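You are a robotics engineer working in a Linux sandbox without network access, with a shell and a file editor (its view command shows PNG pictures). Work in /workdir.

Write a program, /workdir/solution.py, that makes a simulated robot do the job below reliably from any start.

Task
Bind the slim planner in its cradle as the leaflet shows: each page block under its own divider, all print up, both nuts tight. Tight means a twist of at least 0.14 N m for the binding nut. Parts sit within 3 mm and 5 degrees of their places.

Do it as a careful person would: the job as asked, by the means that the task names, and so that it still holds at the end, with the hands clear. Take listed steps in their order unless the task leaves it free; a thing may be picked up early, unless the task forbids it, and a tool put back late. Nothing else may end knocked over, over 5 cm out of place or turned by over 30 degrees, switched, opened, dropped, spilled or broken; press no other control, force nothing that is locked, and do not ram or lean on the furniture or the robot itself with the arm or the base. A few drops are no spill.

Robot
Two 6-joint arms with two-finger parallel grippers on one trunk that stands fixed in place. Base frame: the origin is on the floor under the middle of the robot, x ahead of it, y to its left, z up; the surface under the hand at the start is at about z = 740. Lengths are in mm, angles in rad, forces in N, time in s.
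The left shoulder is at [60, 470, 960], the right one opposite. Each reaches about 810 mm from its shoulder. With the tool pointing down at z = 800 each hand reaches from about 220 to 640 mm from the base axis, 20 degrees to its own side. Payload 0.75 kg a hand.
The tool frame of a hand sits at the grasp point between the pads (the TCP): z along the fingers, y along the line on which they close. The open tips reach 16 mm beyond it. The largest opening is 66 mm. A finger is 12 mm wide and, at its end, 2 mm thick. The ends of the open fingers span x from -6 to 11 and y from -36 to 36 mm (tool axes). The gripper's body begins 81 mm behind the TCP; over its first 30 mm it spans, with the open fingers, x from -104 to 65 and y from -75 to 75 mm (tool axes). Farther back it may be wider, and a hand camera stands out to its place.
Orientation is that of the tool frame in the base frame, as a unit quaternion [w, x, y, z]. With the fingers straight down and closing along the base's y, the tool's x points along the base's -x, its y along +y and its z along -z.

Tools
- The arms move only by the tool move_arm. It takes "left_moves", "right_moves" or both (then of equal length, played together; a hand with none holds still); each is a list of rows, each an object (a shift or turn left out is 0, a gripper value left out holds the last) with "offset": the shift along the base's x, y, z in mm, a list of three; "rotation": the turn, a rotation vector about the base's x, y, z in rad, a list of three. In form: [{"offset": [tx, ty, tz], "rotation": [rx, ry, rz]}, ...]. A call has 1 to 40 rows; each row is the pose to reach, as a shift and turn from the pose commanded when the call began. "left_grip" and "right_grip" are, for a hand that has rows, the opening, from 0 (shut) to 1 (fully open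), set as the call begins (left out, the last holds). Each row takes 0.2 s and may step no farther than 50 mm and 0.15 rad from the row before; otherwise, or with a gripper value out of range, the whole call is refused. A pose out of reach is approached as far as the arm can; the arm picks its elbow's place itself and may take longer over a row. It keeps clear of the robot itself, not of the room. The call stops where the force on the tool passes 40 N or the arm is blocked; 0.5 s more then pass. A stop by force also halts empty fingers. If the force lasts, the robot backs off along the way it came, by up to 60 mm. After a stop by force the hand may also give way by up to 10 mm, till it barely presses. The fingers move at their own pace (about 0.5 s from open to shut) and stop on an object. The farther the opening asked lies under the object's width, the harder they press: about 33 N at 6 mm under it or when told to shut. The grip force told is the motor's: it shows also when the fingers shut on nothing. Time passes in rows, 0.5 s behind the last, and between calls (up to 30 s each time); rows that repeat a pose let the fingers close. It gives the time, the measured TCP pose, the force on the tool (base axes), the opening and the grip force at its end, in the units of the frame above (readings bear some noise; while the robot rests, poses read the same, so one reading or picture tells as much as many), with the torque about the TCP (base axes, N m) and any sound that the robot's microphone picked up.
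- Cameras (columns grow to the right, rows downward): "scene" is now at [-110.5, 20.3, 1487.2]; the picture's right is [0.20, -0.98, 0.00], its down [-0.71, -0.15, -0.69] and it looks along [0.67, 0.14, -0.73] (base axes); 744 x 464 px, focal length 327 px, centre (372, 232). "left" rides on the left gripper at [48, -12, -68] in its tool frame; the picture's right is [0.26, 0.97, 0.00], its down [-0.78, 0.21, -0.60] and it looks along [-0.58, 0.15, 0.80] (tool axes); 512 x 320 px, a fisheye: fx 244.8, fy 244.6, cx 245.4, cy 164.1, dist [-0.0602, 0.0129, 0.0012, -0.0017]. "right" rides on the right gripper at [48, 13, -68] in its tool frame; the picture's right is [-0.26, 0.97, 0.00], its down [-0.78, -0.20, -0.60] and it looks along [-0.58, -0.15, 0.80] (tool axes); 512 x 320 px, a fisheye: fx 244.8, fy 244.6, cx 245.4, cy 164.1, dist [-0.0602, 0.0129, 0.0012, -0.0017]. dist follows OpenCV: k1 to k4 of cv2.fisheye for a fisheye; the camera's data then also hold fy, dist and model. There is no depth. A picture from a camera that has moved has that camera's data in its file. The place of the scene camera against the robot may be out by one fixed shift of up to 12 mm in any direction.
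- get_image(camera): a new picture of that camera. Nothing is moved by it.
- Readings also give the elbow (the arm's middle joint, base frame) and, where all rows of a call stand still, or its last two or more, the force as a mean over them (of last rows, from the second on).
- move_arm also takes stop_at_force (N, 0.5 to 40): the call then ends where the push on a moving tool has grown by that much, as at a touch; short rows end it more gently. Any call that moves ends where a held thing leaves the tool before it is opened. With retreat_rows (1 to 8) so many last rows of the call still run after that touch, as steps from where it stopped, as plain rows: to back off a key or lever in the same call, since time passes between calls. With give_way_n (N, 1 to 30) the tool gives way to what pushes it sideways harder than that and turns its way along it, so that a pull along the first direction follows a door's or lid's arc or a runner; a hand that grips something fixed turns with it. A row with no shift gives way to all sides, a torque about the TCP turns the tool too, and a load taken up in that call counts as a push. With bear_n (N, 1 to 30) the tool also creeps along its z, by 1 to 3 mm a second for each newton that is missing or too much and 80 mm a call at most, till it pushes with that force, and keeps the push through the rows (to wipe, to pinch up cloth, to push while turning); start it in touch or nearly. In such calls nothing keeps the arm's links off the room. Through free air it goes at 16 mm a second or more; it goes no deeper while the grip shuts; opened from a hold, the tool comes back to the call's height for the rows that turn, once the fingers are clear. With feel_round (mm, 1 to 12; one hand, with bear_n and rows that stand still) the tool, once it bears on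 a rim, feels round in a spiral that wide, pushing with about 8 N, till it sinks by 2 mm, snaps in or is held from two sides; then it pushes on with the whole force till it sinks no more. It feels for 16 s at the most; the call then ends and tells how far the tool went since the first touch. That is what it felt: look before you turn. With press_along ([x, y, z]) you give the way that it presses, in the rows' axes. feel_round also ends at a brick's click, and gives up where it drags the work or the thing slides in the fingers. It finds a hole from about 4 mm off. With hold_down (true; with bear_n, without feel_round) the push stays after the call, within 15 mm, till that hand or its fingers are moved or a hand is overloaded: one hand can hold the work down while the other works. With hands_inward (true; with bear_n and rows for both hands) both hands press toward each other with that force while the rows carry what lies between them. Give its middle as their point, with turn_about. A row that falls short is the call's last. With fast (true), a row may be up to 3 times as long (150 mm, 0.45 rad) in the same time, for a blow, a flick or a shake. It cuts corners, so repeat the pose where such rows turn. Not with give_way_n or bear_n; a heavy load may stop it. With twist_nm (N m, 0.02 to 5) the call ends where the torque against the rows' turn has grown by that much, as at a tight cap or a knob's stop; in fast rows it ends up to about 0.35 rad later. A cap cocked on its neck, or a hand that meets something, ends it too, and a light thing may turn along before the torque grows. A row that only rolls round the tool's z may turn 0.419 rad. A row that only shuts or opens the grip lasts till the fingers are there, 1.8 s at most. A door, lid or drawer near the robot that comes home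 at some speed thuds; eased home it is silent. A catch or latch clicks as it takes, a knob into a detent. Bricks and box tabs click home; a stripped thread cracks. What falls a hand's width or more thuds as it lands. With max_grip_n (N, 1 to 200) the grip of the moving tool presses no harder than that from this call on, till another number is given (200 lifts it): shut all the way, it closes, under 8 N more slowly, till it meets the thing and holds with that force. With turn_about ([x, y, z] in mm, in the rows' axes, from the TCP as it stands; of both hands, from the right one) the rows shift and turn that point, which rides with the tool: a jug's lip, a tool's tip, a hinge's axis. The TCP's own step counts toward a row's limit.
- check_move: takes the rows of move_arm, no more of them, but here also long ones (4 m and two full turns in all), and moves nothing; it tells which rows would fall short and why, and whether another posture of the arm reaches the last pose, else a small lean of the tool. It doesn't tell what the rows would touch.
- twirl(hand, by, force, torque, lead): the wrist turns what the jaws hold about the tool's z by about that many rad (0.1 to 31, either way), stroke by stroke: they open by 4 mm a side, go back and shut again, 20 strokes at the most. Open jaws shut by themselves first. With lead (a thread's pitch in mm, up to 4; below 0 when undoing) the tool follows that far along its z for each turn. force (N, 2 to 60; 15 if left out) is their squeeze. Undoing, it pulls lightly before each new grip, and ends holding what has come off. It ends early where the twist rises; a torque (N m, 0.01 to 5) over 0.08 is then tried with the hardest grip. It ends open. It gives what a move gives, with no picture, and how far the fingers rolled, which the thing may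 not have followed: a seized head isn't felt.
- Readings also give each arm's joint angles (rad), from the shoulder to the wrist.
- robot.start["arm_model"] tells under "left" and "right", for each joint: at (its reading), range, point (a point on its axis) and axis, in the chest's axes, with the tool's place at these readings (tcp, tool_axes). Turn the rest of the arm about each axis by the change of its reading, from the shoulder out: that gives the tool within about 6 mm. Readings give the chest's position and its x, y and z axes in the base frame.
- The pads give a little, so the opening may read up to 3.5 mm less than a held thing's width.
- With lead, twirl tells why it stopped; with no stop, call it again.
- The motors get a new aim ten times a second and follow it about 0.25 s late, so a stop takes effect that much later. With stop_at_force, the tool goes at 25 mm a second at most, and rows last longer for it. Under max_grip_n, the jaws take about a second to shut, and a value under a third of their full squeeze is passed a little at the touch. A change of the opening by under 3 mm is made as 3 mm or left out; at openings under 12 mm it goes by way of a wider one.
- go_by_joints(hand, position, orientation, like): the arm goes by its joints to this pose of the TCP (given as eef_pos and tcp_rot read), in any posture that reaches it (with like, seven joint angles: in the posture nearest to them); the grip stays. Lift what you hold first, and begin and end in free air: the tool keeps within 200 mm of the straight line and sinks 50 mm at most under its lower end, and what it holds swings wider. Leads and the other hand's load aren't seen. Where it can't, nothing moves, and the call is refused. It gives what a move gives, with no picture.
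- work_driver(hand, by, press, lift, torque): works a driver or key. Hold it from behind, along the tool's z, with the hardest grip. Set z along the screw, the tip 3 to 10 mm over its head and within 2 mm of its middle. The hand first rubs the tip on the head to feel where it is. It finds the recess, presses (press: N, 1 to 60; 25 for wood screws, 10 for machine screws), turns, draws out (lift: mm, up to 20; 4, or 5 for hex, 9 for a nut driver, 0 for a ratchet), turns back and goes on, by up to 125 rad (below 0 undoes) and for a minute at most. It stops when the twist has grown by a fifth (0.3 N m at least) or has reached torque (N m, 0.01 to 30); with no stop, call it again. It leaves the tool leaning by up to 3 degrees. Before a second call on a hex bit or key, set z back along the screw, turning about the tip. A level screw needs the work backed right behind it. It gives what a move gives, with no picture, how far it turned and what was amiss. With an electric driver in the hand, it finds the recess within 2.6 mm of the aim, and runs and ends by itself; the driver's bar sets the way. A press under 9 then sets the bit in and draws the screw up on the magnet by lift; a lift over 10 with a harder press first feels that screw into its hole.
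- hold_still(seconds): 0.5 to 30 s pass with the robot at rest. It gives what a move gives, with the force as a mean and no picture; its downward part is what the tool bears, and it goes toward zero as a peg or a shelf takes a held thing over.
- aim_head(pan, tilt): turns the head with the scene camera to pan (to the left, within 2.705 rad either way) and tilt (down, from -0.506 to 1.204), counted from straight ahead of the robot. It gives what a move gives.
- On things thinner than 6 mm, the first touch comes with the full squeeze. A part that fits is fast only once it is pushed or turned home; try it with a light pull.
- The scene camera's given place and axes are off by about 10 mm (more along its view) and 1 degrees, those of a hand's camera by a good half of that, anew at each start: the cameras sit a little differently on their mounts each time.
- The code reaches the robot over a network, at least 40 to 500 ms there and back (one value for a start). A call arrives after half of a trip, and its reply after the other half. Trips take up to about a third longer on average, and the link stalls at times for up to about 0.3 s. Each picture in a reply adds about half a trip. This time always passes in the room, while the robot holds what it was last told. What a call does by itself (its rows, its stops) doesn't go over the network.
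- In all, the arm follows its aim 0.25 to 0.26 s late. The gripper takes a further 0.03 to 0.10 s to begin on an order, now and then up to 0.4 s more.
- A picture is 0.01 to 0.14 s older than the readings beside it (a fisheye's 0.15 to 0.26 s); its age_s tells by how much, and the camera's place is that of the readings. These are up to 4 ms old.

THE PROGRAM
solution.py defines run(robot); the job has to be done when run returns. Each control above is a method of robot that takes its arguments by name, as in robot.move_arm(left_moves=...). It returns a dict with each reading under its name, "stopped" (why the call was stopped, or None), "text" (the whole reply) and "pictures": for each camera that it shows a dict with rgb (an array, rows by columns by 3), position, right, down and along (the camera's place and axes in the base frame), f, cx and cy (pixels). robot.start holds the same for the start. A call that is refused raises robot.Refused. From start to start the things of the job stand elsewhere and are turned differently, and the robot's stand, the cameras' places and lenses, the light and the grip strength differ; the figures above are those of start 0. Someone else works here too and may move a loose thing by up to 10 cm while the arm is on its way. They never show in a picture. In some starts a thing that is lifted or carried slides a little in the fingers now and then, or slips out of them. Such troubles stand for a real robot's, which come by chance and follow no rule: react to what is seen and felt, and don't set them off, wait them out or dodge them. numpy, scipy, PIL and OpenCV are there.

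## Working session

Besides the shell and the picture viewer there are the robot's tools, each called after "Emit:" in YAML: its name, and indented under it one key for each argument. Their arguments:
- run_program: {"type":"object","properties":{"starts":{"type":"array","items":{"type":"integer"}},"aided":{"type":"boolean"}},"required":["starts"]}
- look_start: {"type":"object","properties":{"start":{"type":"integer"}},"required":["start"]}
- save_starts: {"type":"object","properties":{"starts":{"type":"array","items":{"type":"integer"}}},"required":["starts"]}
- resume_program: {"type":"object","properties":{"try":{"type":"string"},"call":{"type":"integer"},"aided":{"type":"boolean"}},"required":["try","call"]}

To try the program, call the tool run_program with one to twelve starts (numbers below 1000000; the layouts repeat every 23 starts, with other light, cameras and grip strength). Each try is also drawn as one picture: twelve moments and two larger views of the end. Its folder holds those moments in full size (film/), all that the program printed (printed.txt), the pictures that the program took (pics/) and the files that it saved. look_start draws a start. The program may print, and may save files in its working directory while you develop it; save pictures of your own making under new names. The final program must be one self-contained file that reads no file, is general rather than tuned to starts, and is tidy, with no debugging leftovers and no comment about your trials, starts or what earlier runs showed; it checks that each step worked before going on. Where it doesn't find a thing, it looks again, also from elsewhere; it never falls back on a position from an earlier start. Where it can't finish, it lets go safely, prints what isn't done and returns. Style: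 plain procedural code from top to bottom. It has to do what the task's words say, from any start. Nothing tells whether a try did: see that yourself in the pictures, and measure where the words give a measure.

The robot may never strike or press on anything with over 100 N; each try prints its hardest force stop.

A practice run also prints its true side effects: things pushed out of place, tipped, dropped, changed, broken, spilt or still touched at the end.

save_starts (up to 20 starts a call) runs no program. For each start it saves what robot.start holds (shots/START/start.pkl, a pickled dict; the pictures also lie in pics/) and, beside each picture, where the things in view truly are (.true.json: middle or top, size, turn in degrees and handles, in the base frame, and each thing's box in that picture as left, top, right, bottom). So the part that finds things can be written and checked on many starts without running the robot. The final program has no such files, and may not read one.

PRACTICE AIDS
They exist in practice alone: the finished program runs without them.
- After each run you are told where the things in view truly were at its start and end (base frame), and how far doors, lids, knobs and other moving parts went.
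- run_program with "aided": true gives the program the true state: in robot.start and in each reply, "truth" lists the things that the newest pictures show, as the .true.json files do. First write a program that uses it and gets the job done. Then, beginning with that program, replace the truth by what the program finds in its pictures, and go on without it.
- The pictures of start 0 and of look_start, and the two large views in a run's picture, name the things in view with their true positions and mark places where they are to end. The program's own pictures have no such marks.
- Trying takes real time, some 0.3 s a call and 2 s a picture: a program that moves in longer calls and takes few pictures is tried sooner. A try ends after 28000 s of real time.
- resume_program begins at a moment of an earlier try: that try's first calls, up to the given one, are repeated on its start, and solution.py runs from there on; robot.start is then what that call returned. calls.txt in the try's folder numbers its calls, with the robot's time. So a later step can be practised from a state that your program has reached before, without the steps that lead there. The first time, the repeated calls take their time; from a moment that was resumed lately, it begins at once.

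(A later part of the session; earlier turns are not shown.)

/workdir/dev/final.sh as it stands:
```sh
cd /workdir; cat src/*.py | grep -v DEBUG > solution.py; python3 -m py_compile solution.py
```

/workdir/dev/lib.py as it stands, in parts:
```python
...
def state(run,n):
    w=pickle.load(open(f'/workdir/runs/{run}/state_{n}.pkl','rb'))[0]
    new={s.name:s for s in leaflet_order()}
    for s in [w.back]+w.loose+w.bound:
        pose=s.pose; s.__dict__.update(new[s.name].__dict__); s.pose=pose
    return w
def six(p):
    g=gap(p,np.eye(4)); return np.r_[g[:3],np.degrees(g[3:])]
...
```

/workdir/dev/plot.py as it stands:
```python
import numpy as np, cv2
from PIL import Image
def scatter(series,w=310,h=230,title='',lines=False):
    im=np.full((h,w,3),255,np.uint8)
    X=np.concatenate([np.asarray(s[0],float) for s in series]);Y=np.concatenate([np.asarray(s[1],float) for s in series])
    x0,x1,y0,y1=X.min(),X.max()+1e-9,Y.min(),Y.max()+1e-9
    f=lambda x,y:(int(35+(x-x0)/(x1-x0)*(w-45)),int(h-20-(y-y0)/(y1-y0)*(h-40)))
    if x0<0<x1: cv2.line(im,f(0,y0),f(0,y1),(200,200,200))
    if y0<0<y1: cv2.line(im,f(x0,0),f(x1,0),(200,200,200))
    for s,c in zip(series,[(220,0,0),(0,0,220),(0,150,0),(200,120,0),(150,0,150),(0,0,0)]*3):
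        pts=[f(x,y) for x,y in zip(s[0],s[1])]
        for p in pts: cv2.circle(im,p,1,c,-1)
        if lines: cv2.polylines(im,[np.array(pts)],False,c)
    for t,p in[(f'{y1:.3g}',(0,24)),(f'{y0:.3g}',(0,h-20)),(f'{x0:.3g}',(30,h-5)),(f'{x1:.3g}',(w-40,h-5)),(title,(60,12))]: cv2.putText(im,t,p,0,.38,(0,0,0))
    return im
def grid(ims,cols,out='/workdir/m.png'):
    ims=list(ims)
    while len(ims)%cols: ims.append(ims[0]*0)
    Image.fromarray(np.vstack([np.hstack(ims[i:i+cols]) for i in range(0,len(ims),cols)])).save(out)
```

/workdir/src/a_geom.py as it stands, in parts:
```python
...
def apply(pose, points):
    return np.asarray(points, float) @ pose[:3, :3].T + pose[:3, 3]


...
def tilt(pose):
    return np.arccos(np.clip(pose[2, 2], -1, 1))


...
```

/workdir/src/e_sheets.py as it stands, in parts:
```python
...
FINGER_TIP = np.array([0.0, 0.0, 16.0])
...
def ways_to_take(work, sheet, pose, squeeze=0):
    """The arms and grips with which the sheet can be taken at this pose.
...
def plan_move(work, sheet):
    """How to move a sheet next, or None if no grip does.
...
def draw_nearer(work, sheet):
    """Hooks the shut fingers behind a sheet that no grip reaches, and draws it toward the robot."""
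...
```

```bash
cd /workdir && sh dev/final.sh && python3 dev/lint.py; grep -hv DEBUG src/*.py | awk 'length>120'; cat dev/t76.py; echo ------; cat dev/t73.py; echo -----; cat dev/lib.py; echo ----; cat dev/faults.py; echo ----; cat dev/drops.py; echo ----; cat dev/hooks.py
```

```text
unused globals ['run']
exec(open('/workdir/dev/lib.py').read())
for run,st,p in (('052_start101',242,[480.58,60.36,758.8,-19.58,0.15,-1.03]),('052_start102',243,[478.92,62.29,761.52,-24.3,0.15,-0.56])):
    w=state(run,st); sh=w.loose[0]; sh.pose=twist(np.r_[p[:3],np.radians(p[3:])])
    print([len(list(ways_to_take(w,sh,sh.pose,s))) for s in (0,10,20,30)])
    t=time.time(); pl=plan_move(w,sh); print(pl and (pl.arm.name,apply(pl.grip,FINGER_TIP),pl.grip[2,:2],pl.rest is None),time.time()-t)
------
exec(open('/workdir/dev/lib.py').read())
class Done(Exception): pass
def hover(w,a,t): raise Done(f'{a.name} {apply(t,FINGER_TIP).round()} lean {np.pi-tilt(t):.2f} j {joints_for(a,t)}')
w=state('040_start20',130)
for name,poses in (('blue block',[(646,71,764.7,86,.26),(660,116,761,113,.25),(667,70,756,90,0),(657,67,762,90,.2),(650,30,763,80,.1),(660,40,758,70,0)]),('front cover',[(655,-110,755,90,.2),(672,-100,752,90,0),(650,-60,758,100,0.1)])):
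    sh=[s for s in w.loose if s.name==name][0]; keep=sh.pose
    for x,y,z,yaw,r in poses:
        sh.pose=shift(x,y,z)@turn('z',np.radians(yaw))@turn('x',r)
        try: draw_nearer(w,sh)
        except (Done,Trouble) as e: print(name,x,y,yaw,plan_move(w,sh) is not None,e)
    sh.pose=keep
-----
import glob,sys,pickle,time
sys.path.insert(0,'/workdir/dev')
exec(''.join(open(f).read() for f in sorted(glob.glob('/workdir/src/*.py'))))
from PIL import Image
from plot import grid, scatter
np.set_printoptions(precision=2,suppress=True,linewidth=200)
START=pickle.load(open('/workdir/shots/0/start.pkl','rb'))
def new_arm(name): return make_arm(SimpleNamespace(start=START),name)
def old_view(arm,e):
    take_reading(arm,e['prev']); v=make_view(e['pic'],tool_pose(arm)@arm.mount); v.arm,v.joints,v.opening=arm,arm.joints.copy(),arm.opening; mask_fingers(v); return v
def old_pics(s): return [e for e in pickle.load(open(f'/workdir/runs/009_start{s}/log.pkl','rb')) if e['kind']=='pic']
def draw(view,items,k=1,mask=True,crop=None):
    im=view.rgb.copy()
    if mask: im[...,2]+=60*(1-view.clear)
    im=np.clip(im,0,255).astype(np.uint8)
    if k!=1: im=cv2.resize(im,None,fx=k,fy=k,interpolation=cv2.INTER_CUBIC)
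    for P,c in items:
        for u in project(view,apply(inverse(view.camera),P)).reshape(-1,2):
            u=np.round((u+.5)*k-.5).astype(int)
            if 0<=u[0]<im.shape[1] and 0<=u[1]<im.shape[0]: im[u[1],u[0]]=c
    return im
def ortho(view,pose,L=90,W=45,k=5,pts=None):
    x,y=np.meshgrid(np.arange(-L,L,1/k),np.arange(W,-W,-1/k))
    px=project(view,apply(inverse(view.camera)@pose,np.stack([x,y,0*x],-1))).astype(np.float32)
    o=np.clip(cv2.remap(view.rgb,px[...,0],px[...,1],cv2.INTER_CUBIC),0,255).astype(np.uint8)
    if pts is not None:
        for p in pts: cv2.circle(o,(int(round((p[0]+L)*k)),int(round((W-p[1])*k))),1,(255,0,0),-1)
    return o
def entries(run,name='log'):
    import os
    if os.path.exists(f'/workdir/runs/{run}/{name}.pkl'):
        yield from pickle.load(open(f'/workdir/runs/{run}/{name}.pkl','rb')); return
    f=open(f'/workdir/runs/{run}/{name}.pks','rb')
    while True:
        try: yield pickle.load(f)
        except EOFError: return
def view_of(e):
    arm=new_arm(e['arm']); arm.zero,arm.mount,arm.joints,arm.opening=e['zero'],e['mount'],e['joints'],e['opening']
    v=make_view(e['pic'],tool_pose(arm)@arm.mount); v.arm,v.joints,v.opening,v.tag,v.call=arm,e['joints'],e['opening'],e['tag'],e['call']; mask_fingers(v); return v
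def load_views(run,a=0,b=10**9): return [view_of(e) for e in entries(run) if e['kind']=='view' and a<=e['call']<=b]
def state(run,n):
    w=pickle.load(open(f'/workdir/runs/{run}/state_{n}.pkl','rb'))[0]
    new={s.name:s for s in leaflet_order()}
    for s in [w.back]+w.loose+w.bound:
        pose=s.pose; s.__dict__.update(new[s.name].__dict__); s.pose=pose
    return w
def six(p):
    g=gap(p,np.eye(4)); return np.r_[g[:3],np.degrees(g[3:])]
def lab(im,t):
    im=np.ascontiguousarray(im); cv2.putText(im,t,(4,14),0,.5,(255,255,0)); return im
import json
def pic_of(run,name):
    j=json.load(open(f'/workdir/runs/{run}/pics/{name}.json')); j['rgb']=np.array(Image.open(f'/workdir/runs/{run}/pics/{name}.png').convert('RGB')); return j
def scene_of(pic):
    camera=shift(*pic['position']); camera[:3,:3]=Rotation.from_matrix(np.c_[pic['right'],pic['down'],pic['along']]).as_matrix()
    return make_view(pic,camera)
----
def turn_over(w, sheet):
    fake = copy.copy(sheet.reverse); fake.reverse = sheet; fake.flip = sheet.flip; fake.pose = sheet.pose @ sheet.flip
    i = w.loose.index(sheet) if False else [s is sheet for s in w.loose].index(True); w.loose[i] = fake
    try:
        plan = approach(w, fake); held = take(plan.arm, fake, plan.grip); lay_down(w, fake, held, plan)
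    finally: w.loose[i] = sheet
    park(plan.arm)
def tell(w, s):
    for a in w.arms: park(a)
    overview(w.robot); now={json.dumps(t['centre'])+str(t['yaw'])+str(t['tilt']):t for t in w.robot.truth or []}
    print('TRUE',CALLS[0],[(t['name'],t['centre'],t['yaw'],t['tilt']) for k,t in now.items() if SEEN and not any(np.abs(np.subtract(t['centre'],o['centre'])).max()<1.5 and abs(t['yaw']-o['yaw'])<2 for o in SEEN)]); SEEN[:]=now.values()
SEEN=[]
import json
def drop_at(w, sheet, pose):
    plan = approach(w, sheet); held = take(plan.arm, sheet, plan.grip)
    carry_sheet(w, plan.arm, sheet, held, pose @ inverse(held)); open_hand(plan.arm, FULL_OPENING); rise(plan.arm); park(plan.arm)
def drag_by(work, sheet, way):
    top, things = sheet.pose @ upper_face(sheet, sheet.pose)[1], obstacles(work, sheet)
    arm = min(work.arms, key=lambda arm: np.linalg.norm(top[:3, 3] - arm.shoulder))
    for x, pitch in itertools.product((40, 60), (0.35, 0.6, -0.7, -0.85)):
        spot = top @ shift(x * np.sign((arm.shoulder-top[:3,3]) @ top[:3, 0]))
        tool = (shift(*spot[:3, 3]) @ turn('z', bearing(arm, spot) + np.pi * (pitch < 0)) @ leaning(pitch) @ shift(0, 0, -FINGER_TIP[2]))
        if all(in_reach(arm, shift(z=z) @ shift(*way)@ tool, 0.04) and in_reach(arm, shift(z=z) @ tool, 0.04) for z in (-10, 20)) and is_clear(tool, 0, things):
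            print('drag_by',x,pitch)
            hover(work, arm, shift(z=20) @ tool); set_grip(arm, 0)
            travel(arm, shift(z=-8) @ tool, step=5); print(arm.reply[arm.name+'_wrist_force'],(tool_pose(arm)-tool)[:3,3])
            travel(arm, shift(*np.add(way,[0, 0, -8])) @ tool, step=4); print(arm.reply[arm.name+'_wrist_force'],(tool_pose(arm)-tool)[:3,3])
            return rise(arm)
    print('drag_by none')
def first(w,name):
    i=[s.name for s in w.loose].index(name); w.loose.insert(0,w.loose.pop(i)); return w.loose[0]
RNG=[np.random.default_rng(0)]; DROPS=[0]; FRACTION=[None]
_follow=follow
def follow(arm,path):
    far=np.linalg.norm((forward(arm,path[-1])[0]-forward(arm,arm.joints)[0])[:2,3])>50
    if DROPS[0]<=0 or arm.source is None or not far: return _follow(arm,path)
    DROPS[0]-=1
    aims=aims_along(arm,[arm.joints,*path]); f=FRACTION[0] if FRACTION[0] is not None else RNG[0].uniform(0.0,1.1); k=min(max(1,int(f*len(aims))),len(aims)-1)
    send(arm,aims[:k]); print(f'  [{CALLS[0]}] DROP at {f:.2f} tcp',tool_pose(arm)[:3,3].round())
    try: send(arm,(aims[k:k+2]+[aims[min(k+1,len(aims)-1)]]*3)[:4],**grip_order(arm,66))
    finally: arm.source=None
    raise Trouble('injected drop')
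----
class Skip(Exception): pass
def main(robot):
    WALL[0]=1750; MAXFAIL[0]=99
    arms = [make_arm(robot, name) for name in ('left', 'right')]
    w = SimpleNamespace(robot=robot, arms=arms, bound=[], nuts=[], left=[])
    RNG[0]=np.random.default_rng(int(abs(arms[0].joints.sum())*1e6))
    prepare(w)
    global recover; _rec=recover
    def recover(w,t):
        _rec(w,t); tell(w,None); save_state(w,f'{CALLS[0]}'); print()
        if FAILS[0]-base[0]>2: raise Skip()
    base=[0]; tell(w,None)
    for sh in list(w.loose):
        DROPS[0]=1; base[0]=FAILS[0]
        try: bind_sheet(w,sh)
        except Skip: print('SKIP',sh.name)
----


# ===== development hooks (not part of the final program)
import pickle, time, traceback, os, copy
from PIL import Image
np.set_printoptions(precision=2, suppress=True, linewidth=200)
class Disk:
    def __init__(s,n): s.n=n
    def append(s,x):
        with open(s.n,'ab') as f: pickle.dump(x,f)
MOVES=Disk('moves.pks'); LOG=Disk('log.pks'); TAG=['']; CALLS=[0]
def dump():
    import resource; print('END calls',CALLS[0],'rss',resource.getrusage(resource.RUSAGE_SELF).ru_maxrss//1024,'cpu',round(time.process_time()),'wall',round(time.time()-T0),'recoveries',FAILS[0])
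T0=time.time(); WALL=[1e9]
def truths(reply): return reply.get('truth') or []
_look=look
def look(arm):
    v=_look(arm)
    LOG.append(dict(kind='view',tag=TAG[0],call=CALLS[0],arm=arm.name,pic=v.lens,joints=v.joints,opening=v.opening,zero=arm.zero.copy(),mount=arm.mount.copy()))
    return v
class Spy:
    def __init__(s,robot): s.r=robot; s.start=robot.start; s.Refused=robot.Refused; s.truth=None
    def __getattr__(s,n):
        f=getattr(s.r,n)
        def g(*a,**k):
            if time.time()-T0>WALL[0]: raise Abort('wall')
            CALLS[0]+=1; r=f(*a,**k)
            if r.get('truth'): s.truth=r['truth']
            if n=='move_arm': MOVES.append(dict(tag=TAG[0],call=CALLS[0],reply={k:v for k,v in r.items() if k not in('pictures','truth','text')}))
            if n=='get_image' and k.get('camera')=='scene': LOG.append(dict(kind='scene',tag=TAG[0],call=CALLS[0],pic=r['pictures']['scene']))
            t=r.get('text','')
            for line in t.split('\n'):
                if any(w in line.lower() for w in('sound','heard','thud','click','crack')): print('   SOUND',CALLS[0],line[:200])
            return r
        return g
_send=send; AIMS=Disk('aims.pks')
def send(arm,aims,**k):
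    before=arm.joints.copy(),arm.aim.copy()
    try: _send(arm,aims,**k)
    finally: AIMS.append(dict(call=CALLS[0],tag=TAG[0],arm=arm.name,before=before[0],aim0=before[1],aims=np.array(aims),joints=arm.joints.copy(),aim=arm.aim.copy(),opening=arm.opening,grip=k.get(arm.name+'_grip')))
def save_state(w,name):
    keep=[(a,a.robot) for a in w.arms]; r=w.robot; w.robot=None
    for a in w.arms: a.robot=None; a.reply={k:v for k,v in a.reply.items() if k not in('pictures',)}
    pickle.dump((w,CALLS[0]),open(f'state_{name}.pkl','wb')); print('STATE',name,f'({time.time()-T0:.0f}s)',end=' ')
    w.robot=r
    for a,x in keep: a.robot=x
def upgrade(w):
    new={s.name:s for s in leaflet_order()}
    for s in [w.back]+w.loose+w.bound:
        pose=s.pose; s.__dict__.update(new[s.name].__dict__); s.pose=pose
def load_state(robot,path):
    w,CALLS[0]=pickle.load(open(path,'rb')); w.robot=robot; upgrade(w)
    for a in w.arms: a.robot=robot
    return w
def six(p):
    g=gap(p,np.eye(4)); return np.r_[g[:3],np.degrees(g[3:])]
def true_of(robot,kind,near):
    c=[t for t in (robot.truth or []) if kind in t['name']]
    return min(c,key=lambda t:np.linalg.norm(np.array(t['centre'][:2])-near[:2])) if c else None
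job=run
def run(robot):
    robot=Spy(robot)
    import sys
    out=sys.stdout; sys.stdout=open('trace.txt','w',buffering=1)
    try: main(robot)
    except Abort as e: print('ABORT',e)
    except Exception: traceback.print_exc(file=sys.stdout)
    dump(); sys.stdout.close(); sys.stdout=out
    lines=open('trace.txt').read().split('\n')
    print('\n'.join([l[l.index('Trying')-7:][:90] for l in lines if 'Trying again' in l][:6]+[l[-150:] for l in lines[-4:] if l and 'Trying' not in l and 'stroke' not in l]))
def traced(name,fmt=None):
    f=globals()[name]
    def g(*a,**k):
        old=TAG[0]; TAG[0]=name
        try: r=f(*a,**k)
        finally: TAG[0]=old
        if fmt:
            try: print(f'  [{CALLS[0]}] {name}',fmt(r,*a,**k))
            except Exception as e: print('fmt',name,repr(e))
        return r
    globals()[name]=g
traced('approach',lambda r,w,s:f'{r.arm.name} at {six(s.pose).round()} tip {apply(r.grip,FINGER_TIP).round()} faces {by_faces(r.grip)} rest {None if r.rest is None else (six(r.rest)[[0,1,5]].round(),six(r.stance).round())}')
traced('draw_nearer',lambda r,w,s:'')
_see_held=see_held
def see_held(a,s,h,m=0.):
    old=TAG[0]; TAG[0]=old+' see_held'; r=_see_held(a,s,h,m); TAG[0]=old
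    if r is None: print(f'  [{CALLS[0]}] {old} LOST open {a.opening}')
    elif np.abs(six(inverse(h)@r)).max()>2: print(f'  [{CALLS[0]}] {old} slid {six(inverse(h)@r).round(1)} open {a.opening}')
    return r
traced('start_on_posts',lambda r,a,s,h,t:f'{r[1]} {six(inverse(t)@tool_pose(a)@r[0]@shift(0,s.holes[0,1],-s.thickness)).round(1)}')
traced('see_planner',lambda r,w,a,g:f'{None if r is None else six(inverse(g)@r)}')
traced('relocate',lambda r,w,s:f'{six(s.pose)}')
traced('shows_on_stack'); traced('lower_on_posts'); traced('lay_down',lambda r,*a:'')
_settle=settle
def settle(arm,goal,tol,held=np.eye(4),tries=10,**k):
    c=CALLS[0]; r=_settle(arm,goal,tol,held,tries,**k)
    if not r: print(f'  [{CALLS[0]}] settle failed',tol,six(inverse(goal)@tool_pose(arm)@held))
    return r
def resume(robot,path):
    w=load_state(robot,path)
    for a in w.arms: take_reading(a,robot.start)
    return w
def crop_log(tag): TAG[0]=tag
def tr(robot,*names,near=None):
    print('   TRUE',' | '.join(f"{t['name'][-9:]} {t['centre']} yaw {t['yaw']} tilt {t['tilt']} z {t['foot_top_z']}"+''.join(f' {k}={v}' for k,v in t.items() if k not in('name','centre','size','yaw','tilt','foot_top_z')) for t in robot.truth or [] if any(n in t['name'] for n in names) and (near is None or np.hypot(t['centre'][0]-near[0],t['centre'][1]-near[1])<45)))
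traced('find_nut',lambda r,w:f'{six(r)}')
traced('approach_nut',lambda r,w:f'{r[0].name} {r[1][:3,3]} tilt {np.degrees(tilt(r[1])):.0f} pitch {r[2]} heading {np.degrees(heading(r[3])):.0f} j {joints_for(r[0],r[3])}')
for n in ('start_on_post','screw_down','take_nut','lay_flat','put_nut_on'): traced(n)
traced('press_down'); traced('let_go')

def checkpoint(name,label):
    f=globals()[name]
    def g(w,*a):
        save_state(w,f'{CALLS[0]}'); print(label(w,*a)); return f(w,*a)
    globals()[name]=g
checkpoint('bind_sheet',lambda w,s:s.name); checkpoint('put_nut_on',lambda w,p:f'nut {p[0]}'); checkpoint('screw_down',lambda w,p:f'screw {p[0]}')
def cal_debug(sightings,errors): print('   calib',len(sightings),np.median(np.abs(errors)).round(2),np.percentile(np.abs(errors),90).round(2),'z',np.mean([s.pose[2,3]-s.thickness for _,s,_ in sightings]).round(1))

class Abort(Exception): pass
_recover=recover; FAILS=[0]; MAXFAIL=[9]
def recover(w,t):
    FAILS[0]+=1; print(f'[{CALLS[0]}]',end=' ')
    if FAILS[0]>MAXFAIL[0]: raise Abort(str(t))
    _recover(w,t)
def go_on(w):
    for sheet in list(w.loose): bind_sheet(w,sheet)
    posts=w.back.holes[::-1]
    for post in posts: put_nut_on(w,post)
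    for post in [*posts,posts[0]]: persist(w,tighten,post)
    for a in w.arms: let_go(w,a); park(a)
```

```bash
cd /workdir && ls runs/053_start101/*.pkl runs/053_start102/*.pkl | tr '\n' ' '; cat > dev/t77.py <<'E'
exec(open('/workdir/dev/lib.py').read())
class Done(Exception): pass
def hover(w,a,t): raise Done(f'hook {a.name} {apply(t,FINGER_TIP).round()} lean {np.pi-tilt(t):.2f}')
for run,st in (('053_start101',273),('053_start101',395),('053_start102',385),('053_start102',732),('052_start101',242),('052_start102',243)):
    try: w=state(run,st)
    except Exception as e: print(run,st,e); continue
    sh=w.loose[0]; print(run,st,sh.name,six(sh.pose).round(),[s.name for s in w.loose[1:3]])
E
python3 dev/t77.py; grep -n -E "relocate|SKIP|DROP|Trying" runs/053_start101/trace.txt | cut -c1-170 | head -60
```

```text
runs/053_start101/state_134.pkl runs/053_start101/state_163.pkl runs/053_start101/state_246.pkl runs/053_start101/state_273.pkl runs/053_start101/state_284.pkl runs/053_start101/state_311.pkl runs/053_start101/state_369.pkl runs/053_start101/state_395.pkl runs/053_start101/state_421.pkl runs/053_start101/state_436.pkl runs/053_start101/state_460.pkl runs/053_start101/state_565.pkl runs/053_start101/state_592.pkl runs/053_start101/state_653.pkl runs/053_start101/state_690.pkl runs/053_start101/state_746.pkl runs/053_start101/state_774.pkl runs/053_start101/state_819.pkl runs/053_start101/state_845.pkl runs/053_start102/state_134.pkl runs/053_start102/state_159.pkl runs/053_start102/state_262.pkl runs/053_start102/state_360.pkl runs/053_start102/state_385.pkl runs/053_start102/state_411.pkl runs/053_start102/state_426.pkl runs/053_start102/state_454.pkl runs/053_start102/state_528.pkl runs/053_start102/state_575.pkl runs/053_start102/state_609.pkl runs/053_start102/state_641.pkl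 runs/053_start102/state_664.pkl runs/053_start102/state_690.pkl runs/053_start102/state_705.pkl runs/053_start102/state_732.pkl runs/053_start102/state_758.pkl runs/053_start102/state_773.pkl runs/053_start102/state_802.pkl runs/053_start102/state_869.pkl 053_start101 273 pink divider [482. 301. 759.   0.   0.  -0.] ['yellow block', 'yellow divider']
053_start101 395 yellow divider [ 481. -116.  759.    0.    0.    0.] ['green block', 'green divider']
053_start102 385 pink block [ 483. -204.  765.    0.    0.    0.] ['pink divider', 'yellow block']
053_start102 732 pink block [ 483. -204.  765.    0.    0.    0.] ['pink divider', 'yellow divider']
052_start101 242 pink divider [482. 301. 758.   0.   0.  -0.] ['yellow block', 'yellow divider']
052_start102 243 pink divider [480. 306. 759.   0.   0.   0.] ['yellow block', 'yellow divider']
6:  [155] DROP at 0.54 tcp [ 478. -109.  871.]
8:[156] Trying again: injected drop.
11:  [181] relocate [ 479.82 -107.7   765.91    0.      0.     -0.72]
18:  [265] DROP at 0.92 tcp [485.   3. 871.]
19:[266] Trying again: injected drop.
24:  [302] DROP at 0.96 tcp [484. 303. 872.]
26:[303] Trying again: injected drop.
29:  [326] relocate [481.03 303.71 763.73   0.     0.    -0.35]
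34:  [387] DROP at 0.97 tcp [489.  -3. 875.]
35:[388] Trying again: injected drop.
38:  [413] relocate [486.02 -14.   784.47  -0.4    1.05  -1.26]
39:[413] Trying again: no hand reaches the yellow divider.
42:  [428] relocate [486.25 -13.97 784.35  -0.55   1.09  -1.3 ]
43:[428] Trying again: no hand reaches the yellow divider.
46:SKIP yellow divider
49:  [452] DROP at 0.56 tcp [480.  91. 874.]
50:[453] Trying again: injected drop.
53:  [478] relocate [482.93  84.25 762.21  13.11  -0.16  -0.31]
62:  [584] DROP at 0.44 tcp [ 461. -198.  875.]
64:[585] Trying again: injected drop.
67:  [610] relocate [ 482.39 -196.16  757.98    0.      0.     -0.46]
73:  [681] DROP at 0.42 tcp [386. 205. 871.]
75:[682] Trying again: injected drop.
78:  [705] relocate [344.33 218.7  753.49  -0.48  -3.99 -17.75]
83:  [766] DROP at 0.30 tcp [481. 120. 878.]
85:[767] Trying again: injected drop.
92:  [836] DROP at 0.40 tcp [ 397. -213.  870.]
94:[837] Trying again: injected drop.
97:  [860] relocate [ 352.86 -220.12  749.56   11.01   -0.83 -168.94]
```

```bash
cd /workdir && timeout 300 python3 dev/t76.py; timeout 200 python3 dev/t73.py; grep -n -E "relocate|SKIP|DROP|Trying" runs/053_start102/trace.txt | cut -c1-170 | head -60
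```

```text
[0, 0, 30, 92]
('left', array([ 6. ,  0. , -5.5]), array([0.34, 0.  ]), True) 0.12756586074829102
[0, 0, 34, 85]
('left', array([ 6. ,  0. , -5.5]), array([0.34, 0.  ]), True) 0.20854449272155762
blue block 646 71 86 False left [694. 121. 782.] lean 0.80 j [0.5  1.08 0.9  0.04 0.36 0.01]
blue block 660 116 113 False left [681. 180. 780.] lean 0.55 j [0.43 1.03 0.87 0.04 0.68 0.01]
blue block 667 70 90 False left [711. 133. 782.] lean 0.80 j [0.47 1.12 0.8  0.04 0.41 0.01]
blue block 657 67 90 False left [701. 120. 782.] lean 0.80 j [0.5  1.11 0.83 0.04 0.4  0.01]
blue block 650 30 80 False no hand reaches the blue block
blue block 660 40 70 False no hand reaches the blue block
front cover 655 -110 90 False right [ 705. -163.  780.] lean 0.70 j [ 0.45  1.09  0.83 -0.03  0.55 -0.03]
front cover 672 -100 90 False right [ 721. -164.  781.] lean 0.80 j [ 0.44  1.11  0.83 -0.02  0.42 -0.04]
front cover 650 -60 100 False no hand reaches the front cover
6:  [150] DROP at 0.65 tcp [480. -64. 873.]
8:[151] Trying again: injected drop.
11:[252] Trying again: the pink block is not to be found.
14:[350] Trying again: the pink block is not to be found.
17:SKIP pink block
20:  [377] DROP at 0.91 tcp [484.  40. 873.]
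21:[378] Trying again: injected drop.
24:  [403] relocate [ 484.82   71.97  754.49 -168.28    1.95    0.73]
25:[403] Trying again: no hand reaches the pink divider.
28:  [418] relocate [ 484.89   72.12  754.84 -168.03    1.97    0.64]
29:[418] Trying again: no hand reaches the pink divider.
32:SKIP pink divider
35:  [445] DROP at 0.14 tcp [607. 273. 872.]
37:[446] Trying again: injected drop.
45:  [542] relocate [ 482.91  -65.98  756.94 -179.99    1.99    0.  ]
48:[564] Trying again: the fingers did not get the yellow divider.
53:[598] Trying again: the fingers did not get the yellow divider.
58:[630] Trying again: the fingers did not get the yellow divider.
61:SKIP yellow divider
64:  [656] DROP at 0.59 tcp [482.  97. 871.]
65:[657] Trying again: injected drop.
68:  [682] relocate [483.71  83.38 764.22   7.59   0.3    0.03]
69:[682] Trying again: no hand reaches the green block.
72:  [697] relocate [483.58  83.52 764.16   6.99   0.18   0.06]
73:[697] Trying again: no hand reaches the green block.
76:SKIP green block
79:  [724] DROP at 0.89 tcp [466. -29. 873.]
81:[725] Trying again: injected drop.
84:  [750] relocate [488.13 -28.64 771.93  21.72  -0.07  -0.84]
85:[750] Trying again: no hand reaches the green divider.
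88:  [765] relocate [488.16 -28.78 772.3   21.53  -0.01  -0.88]
89:[765] Trying again: no hand reaches the green divider.
92:SKIP green divider
95:  [794] DROP at 0.97 tcp [452. 227. 874.]
97:[795] Trying again: injected drop.
100:  [817] relocate [ 484.87  231.02  764.17   -0.     -0.   -173.64]
```

```bash
cd /workdir && cat > dev/t77.py <<'E'
exec(open('/workdir/dev/lib.py').read())
class Done(Exception): pass
def hover(w,a,t): raise Done(f'hook {a.name} {apply(t,FINGER_TIP).round()} lean {np.pi-tilt(t):.2f}')
for run,st,name in (('053_start101',421,'yellow divider'),('053_start102',411,'pink divider'),('053_start102',690,'green block'),('053_start102',758,'green divider'),('053_start102',575,'yellow divider')):
    w=state(run,st); sh=[s for s in w.loose if s.name==name][0]; print(run,st,sh.name,six(sh.pose).round(),len(w.bound))
    t=time.time(); pl=plan_move(w,sh); print('  ',[len(list(ways_to_take(w,sh,sh.pose,s))) for s in (0,10,20,30)],pl and (pl.arm.name,apply(pl.grip,FINGER_TIP),pl.grip[2,:2],pl.rest is None),round(time.time()-t,1))
    try: draw_nearer(w,sh)
    except (Done,Trouble) as e: print('  ',e)
E
python3 dev/t77.py
```

```text
053_start101 421 yellow divider [486. -14. 784.  -0.   1.  -1.] 3
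   [0, 10, 10, 10] ('right', array([13.,  0., -2.]), array([0.5, 0. ]), True) 0.1
   no hand reaches the yellow divider
053_start102 411 pink divider [ 485.   72.  754. -168.    2.    1.] 0
   [0, 0, 0, 0] None 0.1
   hook left [579.  65. 778.] lean 0.40
053_start102 690 green block [484.  83. 764.   8.   0.   0.] 1
   [0, 0, 0, 0] None 2.5
   no hand reaches the green block
053_start102 758 green divider [488. -29. 772.  22.  -0.  -1.] 1
   [0, 0, 0, 0] None 1.7
   no hand reaches the green divider
053_start102 575 yellow divider [ 483.  -66.  757. -180.    2.    0.] 1
   [0, 0, 33, 42] ('right', array([-52. ,  -0. ,   3.5]), array([-0.55, -0.  ]), False) 0.4
   hook right [576. -64. 780.] lean 0.70
```

```bash
cd /workdir && sh dev/final.sh && cp solution.py dev/final_054.py && rm -rf src_bak_054 && cp -r src src_bak_054 && grep -c DEBUG solution.py; grep -n -E "open\(|pickle|import " solution.py; wc solution.py; df -h /workdir | tail -1
```

```text
0
7:import itertools
8:from functools import partial
9:from types import SimpleNamespace
11:import cv2
12:import numpy as np
13:from scipy.ndimage import gaussian_filter1d, map_coordinates, maximum_filter1d
14:from scipy.spatial.transform import Rotation
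 1941 12738 95817 solution.py
/dev/vda        252G  8.2G   73G  11% /
```

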